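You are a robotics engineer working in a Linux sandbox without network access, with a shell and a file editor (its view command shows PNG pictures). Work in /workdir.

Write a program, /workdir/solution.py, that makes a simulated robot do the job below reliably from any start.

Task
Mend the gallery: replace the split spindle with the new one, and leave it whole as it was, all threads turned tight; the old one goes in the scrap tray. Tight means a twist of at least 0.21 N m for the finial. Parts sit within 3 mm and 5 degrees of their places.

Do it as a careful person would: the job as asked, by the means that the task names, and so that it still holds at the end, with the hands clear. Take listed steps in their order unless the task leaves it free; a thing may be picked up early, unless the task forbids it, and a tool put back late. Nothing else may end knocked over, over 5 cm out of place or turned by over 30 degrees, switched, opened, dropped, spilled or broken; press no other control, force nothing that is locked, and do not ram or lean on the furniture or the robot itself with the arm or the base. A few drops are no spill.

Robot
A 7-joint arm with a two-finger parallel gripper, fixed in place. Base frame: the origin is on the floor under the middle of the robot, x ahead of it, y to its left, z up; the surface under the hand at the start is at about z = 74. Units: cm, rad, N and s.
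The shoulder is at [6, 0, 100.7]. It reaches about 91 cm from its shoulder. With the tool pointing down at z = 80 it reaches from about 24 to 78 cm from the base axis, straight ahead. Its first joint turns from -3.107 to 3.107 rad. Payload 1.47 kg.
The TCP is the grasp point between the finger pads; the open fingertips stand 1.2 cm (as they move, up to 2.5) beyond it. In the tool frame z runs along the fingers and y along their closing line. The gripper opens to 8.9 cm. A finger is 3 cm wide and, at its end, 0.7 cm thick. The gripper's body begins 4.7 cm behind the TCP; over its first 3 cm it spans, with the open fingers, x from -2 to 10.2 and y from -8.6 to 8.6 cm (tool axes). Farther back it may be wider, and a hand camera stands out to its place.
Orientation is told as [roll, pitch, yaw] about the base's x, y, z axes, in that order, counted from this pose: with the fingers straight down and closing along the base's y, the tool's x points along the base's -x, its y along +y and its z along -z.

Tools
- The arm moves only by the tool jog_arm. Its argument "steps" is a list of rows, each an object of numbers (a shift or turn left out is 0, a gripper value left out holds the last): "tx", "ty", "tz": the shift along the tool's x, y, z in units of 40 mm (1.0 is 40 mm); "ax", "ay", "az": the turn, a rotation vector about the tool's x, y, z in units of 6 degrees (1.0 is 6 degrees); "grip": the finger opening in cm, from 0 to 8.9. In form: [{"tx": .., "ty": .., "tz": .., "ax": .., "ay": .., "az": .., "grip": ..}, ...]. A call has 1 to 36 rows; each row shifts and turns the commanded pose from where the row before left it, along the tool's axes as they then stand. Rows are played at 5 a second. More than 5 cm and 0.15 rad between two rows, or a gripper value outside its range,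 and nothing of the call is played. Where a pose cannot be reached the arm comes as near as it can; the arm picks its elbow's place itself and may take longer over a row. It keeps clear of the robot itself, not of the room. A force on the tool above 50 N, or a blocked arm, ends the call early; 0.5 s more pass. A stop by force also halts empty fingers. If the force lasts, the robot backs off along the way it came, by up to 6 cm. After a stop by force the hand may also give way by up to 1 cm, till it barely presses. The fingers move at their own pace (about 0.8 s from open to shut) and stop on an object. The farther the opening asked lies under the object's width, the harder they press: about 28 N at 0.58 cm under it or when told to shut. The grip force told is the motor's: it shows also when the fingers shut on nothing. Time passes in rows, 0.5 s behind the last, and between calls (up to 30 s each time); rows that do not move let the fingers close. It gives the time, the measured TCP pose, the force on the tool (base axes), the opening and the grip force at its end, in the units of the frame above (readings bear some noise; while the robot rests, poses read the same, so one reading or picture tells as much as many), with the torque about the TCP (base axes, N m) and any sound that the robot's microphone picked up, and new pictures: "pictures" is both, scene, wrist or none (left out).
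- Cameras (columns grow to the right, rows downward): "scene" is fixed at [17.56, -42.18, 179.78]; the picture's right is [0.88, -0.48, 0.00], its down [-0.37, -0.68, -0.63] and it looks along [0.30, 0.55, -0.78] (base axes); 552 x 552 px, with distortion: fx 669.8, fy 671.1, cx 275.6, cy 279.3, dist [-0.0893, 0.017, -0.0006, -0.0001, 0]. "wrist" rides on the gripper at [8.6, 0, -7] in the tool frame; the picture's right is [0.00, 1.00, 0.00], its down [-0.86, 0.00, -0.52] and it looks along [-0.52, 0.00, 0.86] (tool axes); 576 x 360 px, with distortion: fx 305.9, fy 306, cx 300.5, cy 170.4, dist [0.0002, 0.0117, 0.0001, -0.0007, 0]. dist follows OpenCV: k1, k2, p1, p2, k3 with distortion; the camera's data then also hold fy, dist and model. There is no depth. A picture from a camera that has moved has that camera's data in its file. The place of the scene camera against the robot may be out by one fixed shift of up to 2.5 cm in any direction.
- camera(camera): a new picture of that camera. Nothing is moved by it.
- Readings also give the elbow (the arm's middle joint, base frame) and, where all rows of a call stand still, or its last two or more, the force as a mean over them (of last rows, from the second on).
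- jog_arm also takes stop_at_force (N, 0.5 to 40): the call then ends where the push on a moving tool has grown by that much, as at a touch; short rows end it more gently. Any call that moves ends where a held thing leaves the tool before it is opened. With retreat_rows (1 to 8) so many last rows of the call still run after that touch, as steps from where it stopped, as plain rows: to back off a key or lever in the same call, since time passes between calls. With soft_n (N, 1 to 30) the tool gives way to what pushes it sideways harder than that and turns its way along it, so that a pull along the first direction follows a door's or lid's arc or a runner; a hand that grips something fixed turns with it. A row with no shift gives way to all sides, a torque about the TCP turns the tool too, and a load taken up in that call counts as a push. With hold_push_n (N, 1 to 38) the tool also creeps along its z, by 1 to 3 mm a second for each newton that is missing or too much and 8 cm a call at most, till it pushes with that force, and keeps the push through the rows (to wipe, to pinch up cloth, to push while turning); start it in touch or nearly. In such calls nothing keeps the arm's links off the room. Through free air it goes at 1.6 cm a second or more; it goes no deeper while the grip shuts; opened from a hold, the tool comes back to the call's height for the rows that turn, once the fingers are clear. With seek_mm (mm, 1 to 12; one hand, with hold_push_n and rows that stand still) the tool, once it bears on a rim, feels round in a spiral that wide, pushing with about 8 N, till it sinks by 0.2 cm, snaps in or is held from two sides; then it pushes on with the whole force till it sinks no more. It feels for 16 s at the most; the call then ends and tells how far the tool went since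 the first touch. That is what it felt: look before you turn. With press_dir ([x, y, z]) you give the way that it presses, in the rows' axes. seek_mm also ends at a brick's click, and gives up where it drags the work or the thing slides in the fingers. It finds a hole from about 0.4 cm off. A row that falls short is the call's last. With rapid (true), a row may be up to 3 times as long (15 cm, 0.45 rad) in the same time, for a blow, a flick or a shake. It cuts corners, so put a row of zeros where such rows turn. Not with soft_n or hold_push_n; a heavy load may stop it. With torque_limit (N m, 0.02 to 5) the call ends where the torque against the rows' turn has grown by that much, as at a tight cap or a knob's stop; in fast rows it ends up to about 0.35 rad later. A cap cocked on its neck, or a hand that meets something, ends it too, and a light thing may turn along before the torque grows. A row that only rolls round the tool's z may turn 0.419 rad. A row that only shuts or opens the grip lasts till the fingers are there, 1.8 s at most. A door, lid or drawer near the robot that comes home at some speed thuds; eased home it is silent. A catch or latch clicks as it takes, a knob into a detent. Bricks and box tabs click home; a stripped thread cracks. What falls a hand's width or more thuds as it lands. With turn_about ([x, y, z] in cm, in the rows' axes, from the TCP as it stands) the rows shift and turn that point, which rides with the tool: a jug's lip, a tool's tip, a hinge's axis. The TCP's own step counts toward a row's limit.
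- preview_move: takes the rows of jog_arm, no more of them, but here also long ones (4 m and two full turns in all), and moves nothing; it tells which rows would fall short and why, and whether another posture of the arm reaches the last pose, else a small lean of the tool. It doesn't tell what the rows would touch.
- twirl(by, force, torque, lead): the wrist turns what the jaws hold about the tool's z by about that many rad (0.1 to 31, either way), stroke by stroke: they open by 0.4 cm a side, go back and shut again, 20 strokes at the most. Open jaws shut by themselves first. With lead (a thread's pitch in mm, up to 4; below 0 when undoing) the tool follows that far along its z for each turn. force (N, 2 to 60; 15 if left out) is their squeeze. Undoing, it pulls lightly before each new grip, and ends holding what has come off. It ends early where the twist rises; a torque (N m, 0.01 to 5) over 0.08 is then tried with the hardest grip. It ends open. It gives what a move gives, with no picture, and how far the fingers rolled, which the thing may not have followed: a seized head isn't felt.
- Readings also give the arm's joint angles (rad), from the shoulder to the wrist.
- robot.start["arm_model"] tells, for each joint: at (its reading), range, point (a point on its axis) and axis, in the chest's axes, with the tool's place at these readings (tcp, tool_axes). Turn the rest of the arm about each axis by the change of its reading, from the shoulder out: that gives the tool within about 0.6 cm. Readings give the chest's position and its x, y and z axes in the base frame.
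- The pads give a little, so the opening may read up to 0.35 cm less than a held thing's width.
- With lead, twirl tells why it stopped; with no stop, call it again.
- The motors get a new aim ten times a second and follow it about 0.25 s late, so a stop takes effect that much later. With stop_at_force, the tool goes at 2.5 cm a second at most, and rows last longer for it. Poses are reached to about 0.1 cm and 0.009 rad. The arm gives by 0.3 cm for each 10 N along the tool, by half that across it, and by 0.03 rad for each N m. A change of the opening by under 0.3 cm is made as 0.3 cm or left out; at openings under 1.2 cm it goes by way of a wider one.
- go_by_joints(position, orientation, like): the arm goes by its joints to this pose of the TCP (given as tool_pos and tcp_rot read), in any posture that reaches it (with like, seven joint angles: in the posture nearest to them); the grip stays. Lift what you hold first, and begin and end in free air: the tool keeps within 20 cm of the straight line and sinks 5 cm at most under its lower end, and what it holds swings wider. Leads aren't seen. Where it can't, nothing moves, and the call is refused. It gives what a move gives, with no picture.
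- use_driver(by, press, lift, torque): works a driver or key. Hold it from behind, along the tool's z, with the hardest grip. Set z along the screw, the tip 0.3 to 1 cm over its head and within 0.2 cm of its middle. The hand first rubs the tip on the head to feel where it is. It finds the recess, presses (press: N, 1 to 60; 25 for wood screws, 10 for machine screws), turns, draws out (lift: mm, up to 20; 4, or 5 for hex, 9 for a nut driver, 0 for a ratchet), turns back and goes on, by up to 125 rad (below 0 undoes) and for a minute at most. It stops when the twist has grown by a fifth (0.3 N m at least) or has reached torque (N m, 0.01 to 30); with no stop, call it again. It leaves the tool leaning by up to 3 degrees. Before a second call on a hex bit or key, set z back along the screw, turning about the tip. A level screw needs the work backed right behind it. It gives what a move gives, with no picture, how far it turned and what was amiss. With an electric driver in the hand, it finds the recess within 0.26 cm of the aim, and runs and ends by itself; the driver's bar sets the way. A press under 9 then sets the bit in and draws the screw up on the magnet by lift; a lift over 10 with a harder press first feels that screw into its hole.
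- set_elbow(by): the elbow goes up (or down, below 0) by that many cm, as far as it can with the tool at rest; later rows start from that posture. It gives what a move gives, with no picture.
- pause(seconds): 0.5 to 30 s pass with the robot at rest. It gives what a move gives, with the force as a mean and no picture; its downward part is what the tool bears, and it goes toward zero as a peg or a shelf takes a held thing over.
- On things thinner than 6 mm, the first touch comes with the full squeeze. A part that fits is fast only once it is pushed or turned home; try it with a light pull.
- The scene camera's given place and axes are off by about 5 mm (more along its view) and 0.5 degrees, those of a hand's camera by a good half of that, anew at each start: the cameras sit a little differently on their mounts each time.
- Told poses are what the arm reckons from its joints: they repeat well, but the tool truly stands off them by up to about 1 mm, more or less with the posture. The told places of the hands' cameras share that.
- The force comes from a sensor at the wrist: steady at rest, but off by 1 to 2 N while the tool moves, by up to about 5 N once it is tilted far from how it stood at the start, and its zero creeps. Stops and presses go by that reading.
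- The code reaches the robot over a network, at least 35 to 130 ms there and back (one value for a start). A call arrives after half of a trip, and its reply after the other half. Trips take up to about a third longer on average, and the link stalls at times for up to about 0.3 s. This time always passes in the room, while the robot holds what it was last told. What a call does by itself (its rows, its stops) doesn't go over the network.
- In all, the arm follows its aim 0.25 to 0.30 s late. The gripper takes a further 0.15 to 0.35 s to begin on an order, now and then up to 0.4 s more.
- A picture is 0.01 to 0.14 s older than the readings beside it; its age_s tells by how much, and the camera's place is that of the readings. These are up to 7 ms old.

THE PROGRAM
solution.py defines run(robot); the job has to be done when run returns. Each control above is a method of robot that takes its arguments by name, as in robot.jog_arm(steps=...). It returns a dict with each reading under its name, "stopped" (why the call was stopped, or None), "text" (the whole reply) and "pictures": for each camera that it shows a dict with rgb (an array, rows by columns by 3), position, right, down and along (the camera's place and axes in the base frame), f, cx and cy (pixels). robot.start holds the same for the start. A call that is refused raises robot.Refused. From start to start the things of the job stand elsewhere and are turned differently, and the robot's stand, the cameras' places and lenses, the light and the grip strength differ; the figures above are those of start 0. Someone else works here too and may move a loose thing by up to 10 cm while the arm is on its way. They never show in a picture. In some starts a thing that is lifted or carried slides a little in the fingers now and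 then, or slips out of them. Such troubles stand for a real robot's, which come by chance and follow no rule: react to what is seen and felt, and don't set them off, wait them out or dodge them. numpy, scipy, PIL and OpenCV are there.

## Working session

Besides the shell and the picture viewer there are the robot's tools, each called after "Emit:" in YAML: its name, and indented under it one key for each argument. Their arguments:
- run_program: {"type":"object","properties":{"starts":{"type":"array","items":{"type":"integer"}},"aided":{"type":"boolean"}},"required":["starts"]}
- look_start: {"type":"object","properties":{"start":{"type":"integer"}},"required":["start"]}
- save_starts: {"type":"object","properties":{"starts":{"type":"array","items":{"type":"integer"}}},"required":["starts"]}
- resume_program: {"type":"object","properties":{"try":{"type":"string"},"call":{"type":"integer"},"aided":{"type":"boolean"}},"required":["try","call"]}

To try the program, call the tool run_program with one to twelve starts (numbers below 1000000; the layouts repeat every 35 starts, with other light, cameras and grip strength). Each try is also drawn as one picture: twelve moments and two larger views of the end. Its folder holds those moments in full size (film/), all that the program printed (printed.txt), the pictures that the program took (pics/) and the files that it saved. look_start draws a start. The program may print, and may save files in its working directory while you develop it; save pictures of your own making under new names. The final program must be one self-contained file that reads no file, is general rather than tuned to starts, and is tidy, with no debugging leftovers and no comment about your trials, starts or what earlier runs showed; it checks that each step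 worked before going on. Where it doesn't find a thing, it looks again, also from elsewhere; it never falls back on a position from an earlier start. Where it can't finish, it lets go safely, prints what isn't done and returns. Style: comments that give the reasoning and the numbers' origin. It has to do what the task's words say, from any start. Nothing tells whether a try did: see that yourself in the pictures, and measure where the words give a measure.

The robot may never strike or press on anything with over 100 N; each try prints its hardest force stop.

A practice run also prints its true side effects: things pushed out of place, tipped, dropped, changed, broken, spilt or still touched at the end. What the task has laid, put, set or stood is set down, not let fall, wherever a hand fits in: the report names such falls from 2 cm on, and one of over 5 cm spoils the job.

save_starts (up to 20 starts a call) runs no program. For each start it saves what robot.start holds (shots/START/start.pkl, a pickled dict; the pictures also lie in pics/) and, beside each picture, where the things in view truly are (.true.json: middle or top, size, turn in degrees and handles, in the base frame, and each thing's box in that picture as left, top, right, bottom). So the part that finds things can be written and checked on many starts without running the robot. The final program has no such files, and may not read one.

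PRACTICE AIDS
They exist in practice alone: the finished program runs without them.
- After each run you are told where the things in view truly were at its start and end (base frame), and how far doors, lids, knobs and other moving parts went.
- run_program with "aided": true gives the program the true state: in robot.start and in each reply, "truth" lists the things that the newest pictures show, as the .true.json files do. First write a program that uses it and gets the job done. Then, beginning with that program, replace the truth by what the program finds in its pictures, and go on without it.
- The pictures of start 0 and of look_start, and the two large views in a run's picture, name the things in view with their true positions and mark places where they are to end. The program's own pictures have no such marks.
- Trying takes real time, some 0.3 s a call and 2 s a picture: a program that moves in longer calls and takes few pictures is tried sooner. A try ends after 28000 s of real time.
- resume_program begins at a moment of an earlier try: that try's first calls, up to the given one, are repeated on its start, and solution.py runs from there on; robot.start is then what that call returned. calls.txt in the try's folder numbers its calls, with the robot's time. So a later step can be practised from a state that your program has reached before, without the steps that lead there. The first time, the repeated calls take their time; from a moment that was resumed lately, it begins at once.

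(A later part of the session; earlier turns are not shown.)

Emit:
run_program:
  starts: [75,76,77,78,79,80,81,82,83,84,85,86]

```text
start 75: the program ran to its end; ended at 1063 s after 502 calls; force stops 0; side effects: none; picture: runs/046_start75/film.png
truly, at the start (base frame, cm): spindle middle [58.0, 46.0, 78.5], turned -90.0 degrees; spindle middle [58.0, 41.0, 78.5], turned -90.0 degrees; spindle middle [58.0, 36.0, 78.5], turned -90.0 degrees; spindle middle [60.5, 61.8, 78.7], turned -100.0 degrees; spindle middle [58.0, 26.0, 78.5], turned -90.0 degrees; top rail middle [58.0, 36.0, 82.0], turned -90.0 degrees; capping middle [58.0, 36.0, 83.2], turned -90.0 degrees; finial middle [58.0, 51.0, 85.7], turned -90.0 degrees; finial middle [58.0, 21.0, 85.7], turned -90.0 degrees; split spindle middle [58.0, 31.0, 78.5], turned -90.0 degrees; scrap tray top [62.0, 6.0, 74.4], turned -90.0 degrees; scrap tray middle [62.0, 6.0, 75.7], turned -90.0 degrees
truly, at the end (base frame, cm): spindle middle [58.0, 46.0, 78.5], turned -90.0 degrees; spindle middle [58.0, 41.0, 78.5], turned -90.0 degrees; spindle middle [58.0, 36.0, 78.5], turned -90.0 degrees; spindle middle [58.0, 31.0, 78.5], turned -150.0 degrees; spindle middle [58.0, 26.0, 78.5], turned -90.0 degrees; top rail middle [58.0, 36.1, 82.0], turned -90.0 degrees; capping middle [58.0, 36.1, 83.2], turned -90.0 degrees; finial middle [58.0, 51.0, 85.7], turned 3.0 degrees; finial middle [58.0, 21.0, 85.7], turned 23.0 degrees; split spindle middle [60.6, 6.0, 75.3], turned -90.0 degrees; scrap tray top [62.0, 6.0, 74.4], turned -90.0 degrees; spindle block middle [60.5, 61.8, 75.2], turned -95.0 degrees; scrap tray middle [62.0, 6.0, 75.7], turned -90.0 degrees

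start 76: the program ran to its end; ended at 773 s after 427 calls; force stops 0; side effects: none; picture: runs/046_start76/film.png
truly, at the start (base frame, cm): spindle middle [53.0, 46.0, 78.5], turned -90.0 degrees; spindle middle [53.0, 41.0, 78.5], turned -90.0 degrees; spindle middle [53.0, 36.0, 78.5], turned -90.0 degrees; spindle middle [62.6, 56.3, 78.7], turned -75.0 degrees; spindle middle [53.0, 26.0, 78.5], turned -90.0 degrees; top rail middle [53.0, 36.0, 82.0], turned -90.0 degrees; capping middle [53.0, 36.0, 83.2], turned -90.0 degrees; finial middle [53.0, 51.0, 85.7], turned -90.0 degrees; finial middle [53.0, 21.0, 85.7], turned -90.0 degrees; split spindle middle [53.0, 31.0, 78.5], turned -90.0 degrees; scrap tray top [57.0, 6.0, 74.4], turned -90.0 degrees; scrap tray middle [57.0, 6.0, 75.7], turned -90.0 degrees
truly, at the end (base frame, cm): spindle middle [53.0, 46.0, 78.5], turned -90.0 degrees; spindle middle [53.0, 41.0, 78.5], turned -90.0 degrees; spindle middle [53.0, 36.0, 78.5], turned -90.0 degrees; spindle middle [53.0, 31.0, 78.5], turned -121.0 degrees; spindle middle [53.0, 26.0, 78.5], turned -90.0 degrees; top rail middle [53.0, 35.9, 82.0], turned -90.0 degrees; capping middle [53.1, 36.0, 83.2], turned -90.0 degrees; finial middle [53.0, 51.0, 85.7], turned 26.0 degrees; finial middle [53.0, 21.0, 85.7], turned 28.0 degrees; split spindle middle [55.8, 6.0, 75.3], turned -90.0 degrees; scrap tray top [57.1, 6.0, 74.4], turned -90.0 degrees; spindle block middle [62.6, 56.3, 75.2], turned -70.0 degrees; scrap tray middle [57.1, 6.0, 75.7], turned -90.0 degrees; leaflet middle [82.5, 26.0, 87.3], turned -100.0 degrees

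start 77: the program ran to its end; ended at 1051 s after 506 calls; force stops 0; side effects: none; picture: runs/046_start77/film.png
truly, at the start (base frame, cm): spindle middle [73.5, -1.4, 78.5], turned -135.0 degrees; spindle middle [70.0, -4.9, 78.5], turned -135.0 degrees; spindle middle [66.5, -8.5, 78.5], turned -135.0 degrees; spindle middle [86.0, 15.0, 78.7], turned -105.0 degrees; spindle middle [59.4, -15.5, 78.5], turned -135.0 degrees; capping middle [66.5, -8.5, 83.2], turned -135.0 degrees; finial middle [77.1, 2.1, 85.7], turned -135.0 degrees; finial middle [55.9, -19.1, 85.7], turned -135.0 degrees; split spindle middle [62.9, -12.0, 78.5], turned -135.0 degrees; scrap tray top [48.1, -32.5, 74.4], turned -135.0 degrees; scrap tray middle [48.1, -32.5, 75.7], turned -135.0 degrees
truly, at the end (base frame, cm): spindle middle [73.5, -1.4, 78.5], turned -135.0 degrees; spindle middle [70.0, -4.9, 78.5], turned -135.0 degrees; spindle middle [66.5, -8.5, 78.5], turned -135.0 degrees; spindle middle [62.9, -12.0, 78.5], turned -161.0 degrees; spindle middle [59.4, -15.5, 78.5], turned -135.0 degrees; capping middle [66.5, -8.4, 83.2], turned -135.0 degrees; finial middle [77.1, 2.1, 85.7], turned -31.0 degrees; finial middle [55.9, -19.1, 85.7], turned -18.0 degrees; split spindle middle [46.8, -31.3, 75.3], turned -135.0 degrees; scrap tray top [48.1, -32.6, 74.4], turned -135.0 degrees; spindle block middle [86.0, 15.0, 75.2], turned -100.0 degrees; scrap tray middle [48.1, -32.6, 75.7], turned -135.0 degrees

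start 78: the program ran to its end; ended at 816 s after 425 calls; force stops 0; side effects: none; picture: runs/046_start78/film.png
truly, at the start (base frame, cm): spindle middle [58.0, 41.0, 78.5], turned -90.0 degrees; spindle middle [58.0, 36.0, 78.5], turned -90.0 degrees; spindle middle [58.0, 31.0, 78.5], turned -90.0 degrees; spindle middle [53.8, 58.3, 78.7], turned -71.0 degrees; spindle middle [58.0, 21.0, 78.5], turned -90.0 degrees; top rail middle [58.0, 31.0, 82.0], turned -90.0 degrees; capping middle [58.0, 31.0, 83.2], turned -90.0 degrees; finial middle [58.0, 46.0, 85.7], turned -90.0 degrees; finial middle [58.0, 16.0, 85.7], turned -90.0 degrees; split spindle middle [58.0, 26.0, 78.5], turned -90.0 degrees; scrap tray top [62.0, 1.0, 74.4], turned -90.0 degrees
truly, at the end (base frame, cm): spindle middle [58.0, 41.0, 78.5], turned -90.0 degrees; spindle middle [58.0, 36.0, 78.5], turned -90.0 degrees; spindle middle [58.0, 31.0, 78.5], turned -90.0 degrees; spindle middle [58.0, 26.0, 78.5], turned -123.0 degrees; spindle middle [58.0, 21.0, 78.5], turned -90.0 degrees; top rail middle [58.0, 31.0, 82.0], turned -90.0 degrees; capping middle [58.0, 31.1, 83.2], turned -90.0 degrees; finial middle [58.0, 46.0, 85.7], turned 50.0 degrees; finial middle [58.0, 16.0, 85.7], turned 50.0 degrees; split spindle middle [60.6, 0.9, 75.3], turned -90.0 degrees; scrap tray top [62.1, 1.0, 74.4], turned -90.0 degrees; spindle block middle [53.8, 58.3, 75.2], turned -66.0 degrees; scrap tray middle [62.1, 1.0, 75.7], turned -90.0 degrees

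start 79: the program ran to its end; ended at 834 s after 462 calls; force stops 0; side effects: none; picture: runs/046_start79/film.png
truly, at the start (base frame, cm): spindle middle [58.0, 41.0, 78.5], turned -90.0 degrees; spindle middle [58.0, 36.0, 78.5], turned -90.0 degrees; spindle middle [58.0, 31.0, 78.5], turned -90.0 degrees; spindle middle [69.1, 51.5, 78.7], turned -96.0 degrees; spindle middle [58.0, 21.0, 78.5], turned -90.0 degrees; top rail middle [58.0, 31.0, 82.0], turned -90.0 degrees; capping middle [58.0, 31.0, 83.2], turned -90.0 degrees; finial middle [58.0, 46.0, 85.7], turned -90.0 degrees; finial middle [58.0, 16.0, 85.7], turned -90.0 degrees; split spindle middle [58.0, 26.0, 78.5], turned -90.0 degrees; scrap tray top [62.0, 1.0, 74.4], turned -90.0 degrees
truly, at the end (base frame, cm): spindle middle [58.0, 41.0, 78.5], turned -90.0 degrees; spindle middle [58.0, 36.0, 78.5], turned -90.0 degrees; spindle middle [58.0, 31.0, 78.5], turned -90.0 degrees; spindle middle [58.0, 26.0, 78.5], turned -131.0 degrees; spindle middle [58.0, 21.0, 78.5], turned -90.0 degrees; top rail middle [58.0, 30.9, 82.0], turned -90.0 degrees; capping middle [58.0, 31.0, 83.2], turned -90.0 degrees; finial middle [58.0, 46.0, 85.7], turned 28.0 degrees; finial middle [58.0, 16.0, 85.7], turned 28.0 degrees; split spindle middle [60.3, 0.9, 75.3], turned -89.0 degrees; scrap tray top [62.0, 1.0, 74.4], turned -90.0 degrees; spindle block middle [69.1, 51.6, 75.2], turned -91.0 degrees; scrap tray middle [62.0, 1.0, 75.7], turned -90.0 degrees; leaflet middle [84.5, 38.2, 87.3], turned -92.0 degrees
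Mishap: the new spindle jams in its socket.
Mishap: the capping has slipped out of the fingers.

start 80: the program ran to its end; ended at 898 s after 491 calls; force stops 0; side effects: none; picture: runs/046_start80/film.png
truly, at the start (base frame, cm): spindle middle [59.4, -15.5, 78.5], turned -135.0 degrees; spindle middle [55.9, -19.1, 78.5], turned -135.0 degrees; spindle middle [52.3, -22.6, 78.5], turned -135.0 degrees; spindle middle [63.5, 3.9, 78.7], turned -170.0 degrees; spindle middle [45.3, -29.7, 78.5], turned -135.0 degrees; top rail middle [52.3, -22.6, 82.0], turned -135.0 degrees; capping middle [52.3, -22.6, 83.2], turned -135.0 degrees; finial middle [62.9, -12.0, 85.7], turned -135.0 degrees; finial middle [41.7, -33.2, 85.7], turned -135.0 degrees; split spindle middle [48.8, -26.2, 78.5], turned -135.0 degrees; scrap tray top [34.0, -46.7, 74.4], turned -135.0 degrees; scrap tray middle [34.0, -46.7, 75.7], turned -135.0 degrees
truly, at the end (base frame, cm): spindle middle [59.4, -15.6, 78.5], turned -135.0 degrees; spindle middle [55.9, -19.1, 78.5], turned -135.0 degrees; spindle middle [52.3, -22.6, 78.5], turned -135.0 degrees; spindle middle [48.8, -26.1, 78.5], turned 137.0 degrees; spindle middle [45.3, -29.7, 78.5], turned -135.0 degrees; top rail middle [52.4, -22.6, 82.0], turned -135.0 degrees; capping middle [52.3, -22.5, 83.2], turned -135.0 degrees; finial middle [62.9, -12.0, 85.7], turned -16.0 degrees; finial middle [41.7, -33.2, 85.7], turned -16.0 degrees; split spindle middle [32.8, -45.5, 75.3], turned -135.0 degrees; scrap tray top [34.0, -46.7, 74.4], turned -135.0 degrees; spindle block middle [63.5, 3.9, 75.2], turned -165.0 degrees; scrap tray middle [34.0, -46.7, 75.7], turned -135.0 degrees; leaflet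 middle [77.9, -37.6, 87.3], turned -144.0 degrees
Mishap: the top rail has slipped out of the fingers.
Mishap: the top rail is not to be seen on the table.

start 81: the program ran to its end; ended at 836 s after 460 calls; force stops 0; side effects: none; picture: runs/046_start81/film.png
truly, at the start (base frame, cm): spindle middle [48.0, 46.0, 78.5], turned -90.0 degrees; spindle middle [48.0, 41.0, 78.5], turned -90.0 degrees; spindle middle [48.0, 36.0, 78.5], turned -90.0 degrees; spindle middle [57.6, 64.0, 78.7], turned -96.0 degrees; spindle middle [48.0, 26.0, 78.5], turned -90.0 degrees; top rail middle [48.0, 36.0, 82.0], turned -90.0 degrees; capping middle [48.0, 36.0, 83.2], turned -90.0 degrees; finial middle [48.0, 51.0, 85.7], turned -90.0 degrees; finial middle [48.0, 21.0, 85.7], turned -90.0 degrees; split spindle middle [48.0, 31.0, 78.5], turned -90.0 degrees; scrap tray top [52.0, 6.0, 74.4], turned -90.0 degrees; scrap tray middle [52.0, 6.0, 75.7], turned -90.0 degrees
truly, at the end (base frame, cm): spindle middle [48.0, 46.0, 78.5], turned -90.0 degrees; spindle middle [48.0, 41.0, 78.5], turned -90.0 degrees; spindle middle [48.0, 36.0, 78.5], turned -90.0 degrees; spindle middle [48.0, 31.0, 78.5], turned -154.0 degrees; spindle middle [48.0, 26.0, 78.5], turned -90.0 degrees; top rail middle [48.1, 35.9, 82.0], turned -90.0 degrees; capping middle [48.0, 36.1, 83.2], turned -90.0 degrees; finial middle [48.0, 51.0, 85.7], turned 27.0 degrees; finial middle [48.0, 21.0, 85.7], turned 30.0 degrees; split spindle middle [50.3, 6.1, 75.3], turned -90.0 degrees; scrap tray top [52.1, 6.0, 74.4], turned -90.0 degrees; scrap tray middle [52.1, 6.0, 75.7], turned -90.0 degrees; spindle block middle [57.6, 64.0, 75.2], turned -91.0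 degrees
Mishap: the new spindle jams in its socket.

start 82: the program ran to its end; ended at 839 s after 437 calls; force stops 0; side effects: none; picture: runs/046_start82/film.png
truly, at the start (base frame, cm): spindle middle [63.0, 31.0, 78.5], turned -90.0 degrees; spindle middle [63.0, 26.0, 78.5], turned -90.0 degrees; spindle middle [63.0, 21.0, 78.5], turned -90.0 degrees; spindle middle [61.7, 52.0, 78.7], turned -96.0 degrees; spindle middle [63.0, 11.0, 78.5], turned -90.0 degrees; top rail middle [63.0, 21.0, 82.0], turned -90.0 degrees; capping middle [63.0, 21.0, 83.2], turned -90.0 degrees; finial middle [63.0, 36.0, 85.7], turned -90.0 degrees; finial middle [63.0, 6.0, 85.7], turned -90.0 degrees; split spindle middle [63.0, 16.0, 78.5], turned -90.0 degrees; scrap tray top [67.0, -9.0, 74.4], turned -90.0 degrees
truly, at the end (base frame, cm): spindle middle [63.0, 31.0, 78.5], turned -90.0 degrees; spindle middle [63.0, 26.0, 78.5], turned -90.0 degrees; spindle middle [63.0, 21.0, 78.5], turned -90.0 degrees; spindle middle [63.0, 16.0, 78.5], turned -139.0 degrees; spindle middle [63.0, 11.0, 78.5], turned -90.0 degrees; top rail middle [63.1, 21.0, 82.0], turned -90.0 degrees; capping middle [63.0, 21.0, 83.2], turned -90.0 degrees; finial middle [63.0, 36.0, 85.7], turned 31.0 degrees; finial middle [63.0, 6.0, 85.7], turned 30.0 degrees; split spindle middle [65.2, -9.1, 75.3], turned -90.0 degrees; scrap tray top [67.0, -9.0, 74.4], turned -90.0 degrees; spindle block middle [61.6, 52.2, 75.2], turned -91.0 degrees; scrap tray middle [67.0, -9.0, 75.7], turned -90.0 degrees

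start 83: the program ran to its end; ended at 1037 s after 501 calls; force stops 0; side effects: none; picture: runs/046_start83/film.png
truly, at the start (base frame, cm): spindle middle [58.0, 46.0, 78.5], turned -90.0 degrees; spindle middle [58.0, 41.0, 78.5], turned -90.0 degrees; spindle middle [58.0, 36.0, 78.5], turned -90.0 degrees; spindle middle [46.8, 50.7, 78.7], turned -111.0 degrees; spindle middle [58.0, 26.0, 78.5], turned -90.0 degrees; top rail middle [58.0, 36.0, 82.0], turned -90.0 degrees; capping middle [58.0, 36.0, 83.2], turned -90.0 degrees; finial middle [58.0, 51.0, 85.7], turned -90.0 degrees; finial middle [58.0, 21.0, 85.7], turned -90.0 degrees; split spindle middle [58.0, 31.0, 78.5], turned -90.0 degrees; scrap tray top [62.0, 6.0, 74.4], turned -90.0 degrees; spindle block middle [46.8, 50.7, 75.2], turned -106.0 degrees
truly, at the end (base frame, cm): spindle middle [58.0, 46.0, 78.5], turned -90.0 degrees; spindle middle [58.0, 41.0, 78.5], turned -90.0 degrees; spindle middle [58.0, 36.0, 78.5], turned -90.0 degrees; spindle middle [58.0, 31.0, 78.5], turned -161.0 degrees; spindle middle [58.0, 26.0, 78.5], turned -90.0 degrees; capping middle [57.9, 36.0, 83.2], turned -90.0 degrees; finial middle [58.0, 51.0, 85.7], turned 2.0 degrees; finial middle [58.0, 21.0, 85.7], turned 24.0 degrees; split spindle middle [60.4, 6.0, 75.3], turned -90.0 degrees; scrap tray top [62.1, 6.0, 74.4], turned -90.0 degrees; spindle block middle [46.8, 50.7, 75.2], turned -106.0 degrees; scrap tray middle [62.1, 6.0, 75.7], turned -90.0 degrees

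start 84: the program ran to its end; ended at 1086 s after 517 calls; force stops 0; side effects: none; picture: runs/046_start84/film.png
truly, at the start (base frame, cm): spindle middle [58.0, 46.0, 78.5], turned -90.0 degrees; spindle middle [58.0, 41.0, 78.5], turned -90.0 degrees; spindle middle [58.0, 36.0, 78.5], turned -90.0 degrees; spindle middle [50.2, 56.3, 78.7], turned -68.0 degrees; spindle middle [58.0, 26.0, 78.5], turned -90.0 degrees; top rail middle [58.0, 36.0, 82.0], turned -90.0 degrees; capping middle [58.0, 36.0, 83.2], turned -90.0 degrees; finial middle [58.0, 51.0, 85.7], turned -90.0 degrees; finial middle [58.0, 21.0, 85.7], turned -90.0 degrees; split spindle middle [58.0, 31.0, 78.5], turned -90.0 degrees; scrap tray top [62.0, 6.0, 74.4], turned -90.0 degrees
truly, at the end (base frame, cm): spindle middle [58.0, 46.0, 78.5], turned -90.0 degrees; spindle middle [58.0, 41.0, 78.5], turned -90.0 degrees; spindle middle [58.0, 36.0, 78.5], turned -90.0 degrees; spindle middle [58.0, 31.0, 78.5], turned -120.0 degrees; spindle middle [58.0, 26.0, 78.5], turned -90.0 degrees; top rail middle [58.1, 35.9, 82.0], turned -90.0 degrees; capping middle [58.0, 36.0, 83.2], turned -90.0 degrees; finial middle [58.0, 51.0, 85.7], turned 6.0 degrees; finial middle [58.0, 21.0, 85.7], turned 26.0 degrees; split spindle middle [60.9, 6.1, 75.3], turned -90.0 degrees; scrap tray top [62.0, 6.0, 74.4], turned -90.0 degrees; spindle block middle [50.2, 56.3, 75.2], turned -63.0 degrees; scrap tray middle [62.0, 6.0, 75.7], turned -90.0 degrees

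start 85: the program ran to its end; ended at 812 s after 433 calls; force stops 0; side effects: none; picture: runs/046_start85/film.png
truly, at the start (base frame, cm): spindle middle [48.0, 41.0, 78.5], turned -90.0 degrees; spindle middle [48.0, 36.0, 78.5], turned -90.0 degrees; spindle middle [48.0, 31.0, 78.5], turned -90.0 degrees; spindle middle [46.9, 60.2, 78.7], turned -75.0 degrees; spindle middle [48.0, 21.0, 78.5], turned -90.0 degrees; top rail middle [48.0, 31.0, 82.0], turned -90.0 degrees; capping middle [48.0, 31.0, 83.2], turned -90.0 degrees; finial middle [48.0, 46.0, 85.7], turned -90.0 degrees; finial middle [48.0, 16.0, 85.7], turned -90.0 degrees; split spindle middle [48.0, 26.0, 78.5], turned -90.0 degrees; scrap tray top [52.0, 1.0, 74.4], turned -90.0 degrees
truly, at the end (base frame, cm): spindle middle [48.0, 41.0, 78.5], turned -90.0 degrees; spindle middle [48.0, 36.0, 78.5], turned -90.0 degrees; spindle middle [48.0, 31.0, 78.5], turned -90.0 degrees; spindle middle [48.0, 26.0, 78.5], turned -131.0 degrees; spindle middle [48.0, 21.0, 78.5], turned -90.0 degrees; top rail middle [48.1, 30.9, 82.0], turned -90.0 degrees; capping middle [48.1, 30.9, 83.2], turned -90.0 degrees; finial middle [48.0, 46.0, 85.7], turned 24.0 degrees; finial middle [48.0, 16.0, 85.7], turned 25.0 degrees; split spindle middle [50.6, 1.0, 75.3], turned -90.0 degrees; scrap tray top [52.1, 1.0, 74.4], turned -90.0 degrees; spindle block middle [46.9, 60.2, 75.2], turned -70.0 degrees; scrap tray middle [52.1, 1.0, 75.7], turned -90.0 degrees

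start 86: the program ran to its end; ended at 806 s after 442 calls; force stops 0; side effects: none; picture: runs/046_start86/film.png
truly, at the start (base frame, cm): spindle middle [48.0, 41.0, 78.5], turned -90.0 degrees; spindle middle [48.0, 36.0, 78.5], turned -90.0 degrees; spindle middle [48.0, 31.0, 78.5], turned -90.0 degrees; spindle middle [52.9, 56.7, 78.7], turned -94.0 degrees; spindle middle [48.0, 21.0, 78.5], turned -90.0 degrees; top rail middle [48.0, 31.0, 82.0], turned -90.0 degrees; capping middle [48.0, 31.0, 83.2], turned -90.0 degrees; finial middle [48.0, 46.0, 85.7], turned -90.0 degrees; finial middle [48.0, 16.0, 85.7], turned -90.0 degrees; split spindle middle [48.0, 26.0, 78.5], turned -90.0 degrees; scrap tray top [52.0, 1.0, 74.4], turned -90.0 degrees; scrap tray middle [52.0, 1.0, 75.7], turned -90.0 degrees
truly, at the end (base frame, cm): spindle middle [48.0, 41.0, 78.5], turned -90.0 degrees; spindle middle [48.0, 36.0, 78.5], turned -90.0 degrees; spindle middle [48.0, 31.0, 78.5], turned -90.0 degrees; spindle middle [48.0, 26.0, 78.5], turned -145.0 degrees; spindle middle [48.0, 21.0, 78.5], turned -90.0 degrees; top rail middle [48.1, 30.9, 82.0], turned -90.0 degrees; capping middle [48.1, 31.1, 83.2], turned -90.0 degrees; finial middle [48.0, 46.0, 85.7], turned 46.0 degrees; finial middle [48.0, 16.0, 85.7], turned 45.0 degrees; split spindle middle [50.8, 1.1, 75.3], turned -90.0 degrees; scrap tray top [52.1, 1.0, 74.4], turned -90.0 degrees; spindle block middle [52.9, 56.7, 75.2], turned -89.0 degrees; scrap tray middle [52.1, 1.0, 75.7], turned -90.0 degrees; leaflet middle [75.6, 25.0, 87.3], turned -98.0 degrees
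```

```bash
cd /workdir; ls -la solution.py; wc -l solution.py; md5sum solution.py; grep -n -i -E "truth|open\(|pickle|imwrite|savez|debug" solution.py | head; python3 -c "import ast;ast.parse(open('solution.py').read());print('ok')"
```

```text
-rw-r--r-- 1 agent agent 71095 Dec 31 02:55 solution.py
1416 solution.py
8957710abe9dcbc2e59aa5c4cabd62c3  solution.py
ok
```

Emit:
run_program:
  starts: [87,88,89,90,91,92,93,94,95,96,97,98]

```text
start 87: the program ran to its end; ended at 824 s after 432 calls; force stops 0; side effects: none; picture: runs/047_start87/film.png
truly, at the start (base frame, cm): spindle middle [48.0, 31.0, 78.5], turned -90.0 degrees; spindle middle [48.0, 26.0, 78.5], turned -90.0 degrees; spindle middle [48.0, 21.0, 78.5], turned -90.0 degrees; spindle middle [39.8, 51.4, 78.7], turned -108.0 degrees; spindle middle [48.0, 11.0, 78.5], turned -90.0 degrees; top rail middle [48.0, 21.0, 82.0], turned -90.0 degrees; capping middle [48.0, 21.0, 83.2], turned -90.0 degrees; finial middle [48.0, 36.0, 85.7], turned -90.0 degrees; finial middle [48.0, 6.0, 85.7], turned -90.0 degrees; split spindle middle [48.0, 16.0, 78.5], turned -90.0 degrees; scrap tray top [52.0, -9.0, 74.4], turned -90.0 degrees; scrap tray middle [52.0, -9.0, 75.7], turned -90.0 degrees
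truly, at the end (base frame, cm): spindle middle [48.0, 31.0, 78.5], turned -90.0 degrees; spindle middle [48.0, 26.0, 78.5], turned -90.0 degrees; spindle middle [48.0, 21.0, 78.5], turned -90.0 degrees; spindle middle [48.0, 16.0, 78.5], turned -164.0 degrees; spindle middle [48.0, 11.0, 78.5], turned -90.0 degrees; top rail middle [48.1, 21.1, 82.0], turned -90.0 degrees; capping middle [48.1, 21.0, 83.2], turned -90.0 degrees; finial middle [48.0, 36.0, 85.7], turned 37.0 degrees; finial middle [48.0, 6.0, 85.7], turned 32.0 degrees; split spindle middle [50.6, -8.9, 75.3], turned -90.0 degrees; scrap tray top [52.0, -9.0, 74.4], turned -90.0 degrees; spindle block middle [39.8, 51.4, 75.2], turned -103.0 degrees; scrap tray middle [52.0, -9.0, 75.7], turned -90.0 degrees; leaflet middle [78.8, 29.6, 87.3], turned -107.0 degrees

start 88: the program ran to its end; ended at 785 s after 425 calls; force stops 0; side effects: none; picture: runs/047_start88/film.png
truly, at the start (base frame, cm): spindle middle [58.0, 41.0, 78.5], turned -90.0 degrees; spindle middle [58.0, 36.0, 78.5], turned -90.0 degrees; spindle middle [58.0, 31.0, 78.5], turned -90.0 degrees; spindle middle [66.8, 53.2, 78.7], turned -68.0 degrees; spindle middle [58.0, 21.0, 78.5], turned -90.0 degrees; top rail middle [58.0, 31.0, 82.0], turned -90.0 degrees; capping middle [58.0, 31.0, 83.2], turned -90.0 degrees; finial middle [58.0, 46.0, 85.7], turned -90.0 degrees; finial middle [58.0, 16.0, 85.7], turned -90.0 degrees; split spindle middle [58.0, 26.0, 78.5], turned -90.0 degrees; scrap tray top [62.0, 1.0, 74.4], turned -90.0 degrees; scrap tray middle [62.0, 1.0, 75.7], turned -90.0 degrees
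truly, at the end (base frame, cm): spindle middle [58.0, 41.0, 78.5], turned -90.0 degrees; spindle middle [58.0, 36.0, 78.5], turned -90.0 degrees; spindle middle [58.0, 31.0, 78.5], turned -90.0 degrees; spindle middle [58.0, 26.0, 78.5], turned -105.0 degrees; spindle middle [58.0, 21.0, 78.5], turned -90.0 degrees; top rail middle [58.0, 31.0, 82.0], turned -90.0 degrees; capping middle [58.0, 30.9, 83.2], turned -90.0 degrees; finial middle [58.0, 46.0, 85.7], turned 24.0 degrees; finial middle [58.0, 16.0, 85.7], turned 24.0 degrees; split spindle middle [59.9, 1.3, 75.3], turned -86.0 degrees; scrap tray top [62.0, 1.0, 74.4], turned -90.0 degrees; spindle block middle [66.8, 53.2, 75.2], turned -63.0 degrees; scrap tray middle [62.0, 1.0, 75.7], turned -90.0 degrees

start 89: the program ran to its end; ended at 840 s after 456 calls; force stops 0; side effects: none; picture: runs/047_start89/film.png
truly, at the start (base frame, cm): spindle middle [58.0, 31.0, 78.5], turned -90.0 degrees; spindle middle [58.0, 26.0, 78.5], turned -90.0 degrees; spindle middle [58.0, 21.0, 78.5], turned -90.0 degrees; spindle middle [63.5, 49.4, 78.7], turned -113.0 degrees; spindle middle [58.0, 11.0, 78.5], turned -90.0 degrees; top rail middle [58.0, 21.0, 82.0], turned -90.0 degrees; capping middle [58.0, 21.0, 83.2], turned -90.0 degrees; finial middle [58.0, 36.0, 85.7], turned -90.0 degrees; finial middle [58.0, 6.0, 85.7], turned -90.0 degrees; split spindle middle [58.0, 16.0, 78.5], turned -90.0 degrees; scrap tray top [62.0, -9.0, 74.4], turned -90.0 degrees
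truly, at the end (base frame, cm): spindle middle [58.0, 31.0, 78.5], turned -90.0 degrees; spindle middle [58.0, 26.0, 78.5], turned -90.0 degrees; spindle middle [58.0, 21.0, 78.5], turned -90.0 degrees; spindle middle [58.0, 16.0, 78.5], turned -153.0 degrees; spindle middle [58.0, 11.0, 78.5], turned -90.0 degrees; top rail middle [58.1, 21.1, 82.0], turned -90.0 degrees; capping middle [58.1, 21.1, 83.2], turned -90.0 degrees; finial middle [58.0, 36.0, 85.7], turned -69.0 degrees; finial middle [58.0, 6.0, 85.7], turned 32.0 degrees; split spindle middle [60.5, -9.1, 75.3], turned -90.0 degrees; scrap tray top [62.1, -9.0, 74.4], turned -90.0 degrees; spindle block middle [63.5, 49.4, 75.2], turned -108.0 degrees; scrap tray middle [62.1, -9.0, 75.7], turned -90.0 degrees; leaflet middle [87.5, 19.4, 87.3], turned -78.0 degrees

start 90: the program ran to its end; ended at 827 s after 463 calls; force stops 0; side effects: none; picture: runs/047_start90/film.png
truly, at the start (base frame, cm): spindle middle [70.0, -19.1, 78.5], turned -135.0 degrees; spindle middle [66.5, -22.6, 78.5], turned -135.0 degrees; spindle middle [62.9, -26.2, 78.5], turned -135.0 degrees; spindle middle [87.1, -12.4, 78.7], turned -151.0 degrees; spindle middle [55.9, -33.2, 78.5], turned -135.0 degrees; top rail middle [62.9, -26.2, 82.0], turned -135.0 degrees; capping middle [62.9, -26.2, 83.2], turned -135.0 degrees; finial middle [73.5, -15.5, 85.7], turned -135.0 degrees; finial middle [52.3, -36.8, 85.7], turned -135.0 degrees; split spindle middle [59.4, -29.7, 78.5], turned -135.0 degrees; scrap tray top [44.6, -50.2, 74.4], turned -135.0 degrees
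truly, at the end (base frame, cm): spindle middle [70.0, -19.1, 78.5], turned -135.0 degrees; spindle middle [66.5, -22.6, 78.5], turned -135.0 degrees; spindle middle [62.9, -26.2, 78.5], turned -135.0 degrees; spindle middle [59.4, -29.7, 78.5], turned 173.0 degrees; spindle middle [55.9, -33.2, 78.5], turned -135.0 degrees; top rail middle [63.0, -26.1, 82.0], turned -135.0 degrees; capping middle [62.9, -26.2, 83.2], turned -135.0 degrees; finial middle [73.5, -15.5, 85.7], turned 8.0 degrees; finial middle [52.3, -36.8, 85.7], turned 11.0 degrees; split spindle middle [44.0, -48.5, 75.3], turned 47.0 degrees; scrap tray top [44.6, -50.2, 74.4], turned -135.0 degrees; spindle block middle [87.1, -12.4, 75.2], turned -146.0 degrees; scrap tray middle [44.6, -50.2, 75.7], turned -135.0 degrees; leaflet middle [74.1, -52.5, 87.3], turned -140.0 degrees
Mishap: the fingers met something over the top rail.

start 91: the program ran to its end; ended at 821 s after 445 calls; force stops 0; side effects: none; picture: runs/047_start91/film.png
truly, at the start (base frame, cm): spindle middle [53.0, 41.0, 78.5], turned -90.0 degrees; spindle middle [53.0, 36.0, 78.5], turned -90.0 degrees; spindle middle [53.0, 31.0, 78.5], turned -90.0 degrees; spindle middle [58.0, 55.9, 78.7], turned -92.0 degrees; spindle middle [53.0, 21.0, 78.5], turned -90.0 degrees; top rail middle [53.0, 31.0, 82.0], turned -90.0 degrees; capping middle [53.0, 31.0, 83.2], turned -90.0 degrees; finial middle [53.0, 46.0, 85.7], turned -90.0 degrees; finial middle [53.0, 16.0, 85.7], turned -90.0 degrees; split spindle middle [53.0, 26.0, 78.5], turned -90.0 degrees; scrap tray top [57.0, 1.0, 74.4], turned -90.0 degrees
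truly, at the end (base frame, cm): spindle middle [53.0, 41.0, 78.5], turned -90.0 degrees; spindle middle [53.0, 36.0, 78.5], turned -90.0 degrees; spindle middle [53.0, 31.0, 78.5], turned -90.0 degrees; spindle middle [53.0, 26.0, 78.5], turned -139.0 degrees; spindle middle [53.0, 21.0, 78.5], turned -90.0 degrees; top rail middle [53.0, 31.1, 82.0], turned -90.0 degrees; capping middle [53.0, 31.0, 83.2], turned -90.0 degrees; finial middle [53.0, 46.0, 85.7], turned 24.0 degrees; finial middle [53.0, 16.0, 85.7], turned 22.0 degrees; split spindle middle [55.3, 0.9, 75.3], turned -90.0 degrees; scrap tray top [57.1, 1.0, 74.4], turned -90.0 degrees; spindle block middle [58.0, 55.9, 75.2], turned -87.0 degrees; scrap tray middle [57.1, 1.0, 75.7], turned -90.0 degrees

start 92: the program ran to its end; ended at 1018 s after 505 calls; force stops 0; side effects: none; picture: runs/047_start92/film.png
truly, at the start (base frame, cm): spindle middle [73.5, -1.4, 78.5], turned -135.0 degrees; spindle middle [70.0, -4.9, 78.5], turned -135.0 degrees; spindle middle [66.5, -8.5, 78.5], turned -135.0 degrees; spindle middle [71.0, 11.1, 78.7], turned -150.0 degrees; spindle middle [59.4, -15.5, 78.5], turned -135.0 degrees; top rail middle [66.5, -8.5, 82.0], turned -135.0 degrees; capping middle [66.5, -8.5, 83.2], turned -135.0 degrees; finial middle [77.1, 2.1, 85.7], turned -135.0 degrees; finial middle [55.9, -19.1, 85.7], turned -135.0 degrees; split spindle middle [62.9, -12.0, 78.5], turned -135.0 degrees; scrap tray top [48.1, -32.5, 74.4], turned -135.0 degrees; scrap tray middle [48.1, -32.5, 75.7], turned -135.0 degrees
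truly, at the end (base frame, cm): spindle middle [73.5, -1.4, 78.5], turned -135.0 degrees; spindle middle [70.0, -4.9, 78.5], turned -135.0 degrees; spindle middle [66.5, -8.5, 78.5], turned -135.0 degrees; spindle middle [62.9, -12.0, 78.5], turned 159.0 degrees; spindle middle [59.4, -15.5, 78.5], turned -135.0 degrees; capping middle [66.4, -8.4, 83.2], turned -135.0 degrees; finial middle [77.1, 2.1, 85.7], turned -14.0 degrees; finial middle [55.9, -19.1, 85.7], turned 1.0 degrees; split spindle middle [47.1, -31.6, 75.3], turned -135.0 degrees; scrap tray top [48.1, -32.5, 74.4], turned -135.0 degrees; spindle block middle [71.0, 11.1, 75.2], turned -145.0 degrees; scrap tray middle [48.1, -32.5, 75.7], turned -135.0 degrees; leaflet middle [89.9, -26.3, 87.3], turned -122.0 degrees

start 93: the program ran to its end; ended at 1062 s after 520 calls; force stops 0; side effects: none; picture: runs/047_start93/film.png
truly, at the start (base frame, cm): spindle middle [63.0, 41.0, 78.5], turned -90.0 degrees; spindle middle [63.0, 36.0, 78.5], turned -90.0 degrees; spindle middle [63.0, 31.0, 78.5], turned -90.0 degrees; spindle middle [67.9, 58.8, 78.7], turned -105.0 degrees; spindle middle [63.0, 21.0, 78.5], turned -90.0 degrees; top rail middle [63.0, 31.0, 82.0], turned -90.0 degrees; capping middle [63.0, 31.0, 83.2], turned -90.0 degrees; finial middle [63.0, 46.0, 85.7], turned -90.0 degrees; finial middle [63.0, 16.0, 85.7], turned -90.0 degrees; split spindle middle [63.0, 26.0, 78.5], turned -90.0 degrees; scrap tray top [67.0, 1.0, 74.4], turned -90.0 degrees
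truly, at the end (base frame, cm): spindle middle [63.0, 41.0, 78.5], turned -90.0 degrees; spindle middle [63.0, 36.0, 78.5], turned -90.0 degrees; spindle middle [63.0, 31.0, 78.5], turned -90.0 degrees; spindle middle [63.0, 26.0, 78.5], turned -149.0 degrees; spindle middle [63.0, 21.0, 78.5], turned -90.0 degrees; top rail middle [62.9, 30.9, 82.0], turned -90.0 degrees; capping middle [63.0, 31.0, 83.2], turned -90.0 degrees; finial middle [63.0, 46.0, 85.7], turned 1.0 degrees; finial middle [63.0, 16.0, 85.7], turned 0.0 degrees; split spindle middle [65.2, 0.9, 75.3], turned -90.0 degrees; scrap tray top [67.0, 1.0, 74.4], turned -90.0 degrees; spindle block middle [67.9, 58.8, 75.2], turned -100.0 degrees; scrap tray middle [67.0, 1.0, 75.7], turned -90.0 degrees

start 94: the program ran to its end; ended at 1033 s after 502 calls; force stops 0; side effects: none; picture: runs/047_start94/film.png
truly, at the start (base frame, cm): spindle middle [63.0, 41.0, 78.5], turned -90.0 degrees; spindle middle [63.0, 36.0, 78.5], turned -90.0 degrees; spindle middle [63.0, 31.0, 78.5], turned -90.0 degrees; spindle middle [71.4, 49.5, 78.7], turned -125.0 degrees; spindle middle [63.0, 21.0, 78.5], turned -90.0 degrees; top rail middle [63.0, 31.0, 82.0], turned -90.0 degrees; capping middle [63.0, 31.0, 83.2], turned -90.0 degrees; finial middle [63.0, 46.0, 85.7], turned -90.0 degrees; finial middle [63.0, 16.0, 85.7], turned -90.0 degrees; split spindle middle [63.0, 26.0, 78.5], turned -90.0 degrees; scrap tray top [67.0, 1.0, 74.4], turned -90.0 degrees
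truly, at the end (base frame, cm): spindle middle [63.0, 41.0, 78.5], turned -90.0 degrees; spindle middle [63.0, 36.0, 78.5], turned -90.0 degrees; spindle middle [63.0, 31.0, 78.5], turned -90.0 degrees; spindle middle [63.0, 26.0, 78.5], turned -162.0 degrees; spindle middle [63.0, 21.0, 78.5], turned -90.0 degrees; top rail middle [63.0, 31.1, 82.0], turned -90.0 degrees; capping middle [63.1, 31.1, 83.2], turned -90.0 degrees; finial middle [63.0, 46.0, 85.7], turned 13.0 degrees; finial middle [63.0, 16.0, 85.7], turned 29.0 degrees; split spindle middle [65.3, 0.9, 75.3], turned -90.0 degrees; scrap tray top [67.1, 1.0, 74.4], turned -90.0 degrees; spindle block middle [71.4, 49.5, 75.2], turned -120.0 degrees; scrap tray middle [67.1, 1.0, 75.7], turned -90.0 degrees

start 95: the program ran to its end; ended at 1153 s after 567 calls; force stops 0; side effects: none; picture: runs/047_start95/film.png
truly, at the start (base frame, cm): spindle middle [58.0, 46.0, 78.5], turned -90.0 degrees; spindle middle [58.0, 41.0, 78.5], turned -90.0 degrees; spindle middle [58.0, 36.0, 78.5], turned -90.0 degrees; spindle middle [43.9, 51.6, 78.7], turned -61.0 degrees; spindle middle [58.0, 26.0, 78.5], turned -90.0 degrees; top rail middle [58.0, 36.0, 82.0], turned -90.0 degrees; capping middle [58.0, 36.0, 83.2], turned -90.0 degrees; finial middle [58.0, 51.0, 85.7], turned -90.0 degrees; finial middle [58.0, 21.0, 85.7], turned -90.0 degrees; split spindle middle [58.0, 31.0, 78.5], turned -90.0 degrees; scrap tray top [62.0, 6.0, 74.4], turned -90.0 degrees; spindle block middle [43.9, 51.6, 75.2], turned -56.0 degrees
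truly, at the end (base frame, cm): spindle middle [58.0, 46.0, 78.5], turned -90.0 degrees; spindle middle [58.0, 41.0, 78.5], turned -90.0 degrees; spindle middle [58.0, 36.0, 78.5], turned -90.0 degrees; spindle middle [58.0, 31.0, 78.5], turned -114.0 degrees; spindle middle [58.0, 26.0, 78.5], turned -90.0 degrees; top rail middle [58.1, 36.1, 82.0], turned -90.0 degrees; capping middle [58.1, 36.0, 83.2], turned -90.0 degrees; finial middle [58.0, 51.0, 85.7], turned 3.0 degrees; finial middle [58.0, 21.0, 85.7], turned 25.0 degrees; split spindle middle [60.2, 6.0, 75.3], turned -90.0 degrees; scrap tray top [62.1, 6.0, 74.4], turned -90.0 degrees; spindle block middle [43.9, 51.6, 75.2], turned -56.0 degrees; scrap tray middle [62.1, 6.0, 75.7], turned -90.0 degrees
Mishap: the capping has slipped out of the fingers.
Mishap: the capping is not to be seen on the table.

start 96: the program ran to its end; ended at 831 s after 438 calls; force stops 0; side effects: none; picture: runs/047_start96/film.png
truly, at the start (base frame, cm): spindle middle [48.0, 46.0, 78.5], turned -90.0 degrees; spindle middle [48.0, 41.0, 78.5], turned -90.0 degrees; spindle middle [48.0, 36.0, 78.5], turned -90.0 degrees; spindle middle [36.2, 52.1, 78.7], turned -68.0 degrees; spindle middle [48.0, 26.0, 78.5], turned -90.0 degrees; capping middle [48.0, 36.0, 83.2], turned -90.0 degrees; finial middle [48.0, 51.0, 85.7], turned -90.0 degrees; finial middle [48.0, 21.0, 85.7], turned -90.0 degrees; split spindle middle [48.0, 31.0, 78.5], turned -90.0 degrees; scrap tray top [52.0, 6.0, 74.4], turned -90.0 degrees; scrap tray middle [52.0, 6.0, 75.7], turned -90.0 degrees
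truly, at the end (base frame, cm): spindle middle [48.0, 46.0, 78.5], turned -90.0 degrees; spindle middle [48.0, 41.0, 78.5], turned -90.0 degrees; spindle middle [48.0, 36.0, 78.5], turned -90.0 degrees; spindle middle [48.0, 31.0, 78.5], turned -128.0 degrees; spindle middle [48.0, 26.0, 78.5], turned -90.0 degrees; top rail middle [47.9, 36.0, 82.0], turned -90.0 degrees; capping middle [48.0, 36.1, 83.2], turned -90.0 degrees; finial middle [48.0, 51.0, 85.7], turned 28.0 degrees; finial middle [48.0, 21.0, 85.7], turned 31.0 degrees; split spindle middle [50.0, 6.0, 75.3], turned -90.0 degrees; scrap tray top [52.1, 6.0, 74.4], turned -90.0 degrees; spindle block middle [36.2, 52.1, 75.2], turned -63.0 degrees; scrap tray middle [52.1, 6.0, 75.7], turned -90.0 degrees

start 97: the program ran to its end; ended at 907 s after 498 calls; force stops 0; side effects: none; picture: runs/047_start97/film.png
truly, at the start (base frame, cm): spindle middle [58.0, 46.0, 78.5], turned -90.0 degrees; spindle middle [58.0, 41.0, 78.5], turned -90.0 degrees; spindle middle [58.0, 36.0, 78.5], turned -90.0 degrees; spindle middle [50.4, 61.1, 78.7], turned -98.0 degrees; spindle middle [58.0, 26.0, 78.5], turned -90.0 degrees; top rail middle [58.0, 36.0, 82.0], turned -90.0 degrees; capping middle [58.0, 36.0, 83.2], turned -90.0 degrees; finial middle [58.0, 51.0, 85.7], turned -90.0 degrees; finial middle [58.0, 21.0, 85.7], turned -90.0 degrees; split spindle middle [58.0, 31.0, 78.5], turned -90.0 degrees; scrap tray top [62.0, 6.0, 74.4], turned -90.0 degrees
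truly, at the end (base frame, cm): spindle middle [58.0, 46.0, 78.5], turned -90.0 degrees; spindle middle [58.0, 41.0, 78.5], turned -90.0 degrees; spindle middle [58.0, 36.0, 78.5], turned -90.0 degrees; spindle middle [58.0, 31.0, 78.5], turned -152.0 degrees; spindle middle [58.0, 26.0, 78.5], turned -90.0 degrees; top rail middle [58.0, 35.9, 82.0], turned -90.0 degrees; capping middle [58.1, 35.9, 83.2], turned -90.0 degrees; finial middle [67.4, 60.5, 75.3], turned -145.0 degrees; finial middle [58.0, 21.0, 85.7], turned 22.0 degrees; split spindle middle [61.5, 5.9, 75.3], turned -90.0 degrees; scrap tray top [62.0, 6.0, 74.4], turned -90.0 degrees; spindle block middle [50.4, 61.1, 75.2], turned -93.0 degrees; leaflet middle [86.2, 38.7, 87.3], turned -74.0 degrees
Mishap: the finial has slipped out of the fingers.
Mishap: the fingers did not close on the finial.
Mishap: the top rail has slipped out of the fingers.
Mishap: the hand cannot get at the finial.
Mishap: the hand cannot get at the finial.
Mishap: the hand cannot get at the finial.
Mishap: the hand cannot get at the finial.
Mishap: the hand cannot get at the finial.
Mishap: the hand cannot get at the finial.
Mishap: the hand cannot get at the finial.
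Not done, as the hand cannot get at the finial: screw on the second finial; see the gallery whole.

start 98: the program ran to its end; ended at 1009 s after 511 calls; force stops 0; side effects: none; picture: runs/047_start98/film.png
truly, at the start (base frame, cm): spindle middle [68.0, 31.0, 78.5], turned -90.0 degrees; spindle middle [68.0, 26.0, 78.5], turned -90.0 degrees; spindle middle [68.0, 21.0, 78.5], turned -90.0 degrees; spindle middle [63.8, 47.8, 78.7], turned -100.0 degrees; spindle middle [68.0, 11.0, 78.5], turned -90.0 degrees; top rail middle [68.0, 21.0, 82.0], turned -90.0 degrees; capping middle [68.0, 21.0, 83.2], turned -90.0 degrees; finial middle [68.0, 36.0, 85.7], turned -90.0 degrees; finial middle [68.0, 6.0, 85.7], turned -90.0 degrees; split spindle middle [68.0, 16.0, 78.5], turned -90.0 degrees; scrap tray top [72.0, -9.0, 74.4], turned -90.0 degrees
truly, at the end (base frame, cm): spindle middle [68.0, 31.0, 78.5], turned -90.0 degrees; spindle middle [68.0, 26.0, 78.5], turned -90.0 degrees; spindle middle [68.0, 21.0, 78.5], turned -90.0 degrees; spindle middle [68.0, 16.0, 78.5], turned -142.0 degrees; spindle middle [68.0, 11.0, 78.5], turned -90.0 degrees; top rail middle [67.9, 21.0, 82.0], turned -90.0 degrees; capping middle [68.0, 21.0, 83.2], turned -90.0 degrees; finial middle [68.0, 36.0, 85.7], turned 4.0 degrees; finial middle [68.0, 6.0, 85.7], turned 31.0 degrees; split spindle middle [70.3, -9.1, 75.3], turned -90.0 degrees; scrap tray top [72.0, -9.0, 74.4], turned -90.0 degrees; spindle block middle [63.8, 47.8, 75.2], turned -95.0 degrees; scrap tray middle [72.0, -9.0, 75.7], turned -90.0 degrees; leaflet middle [96.4, 21.6, 87.3], turned -109.0 degrees
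```

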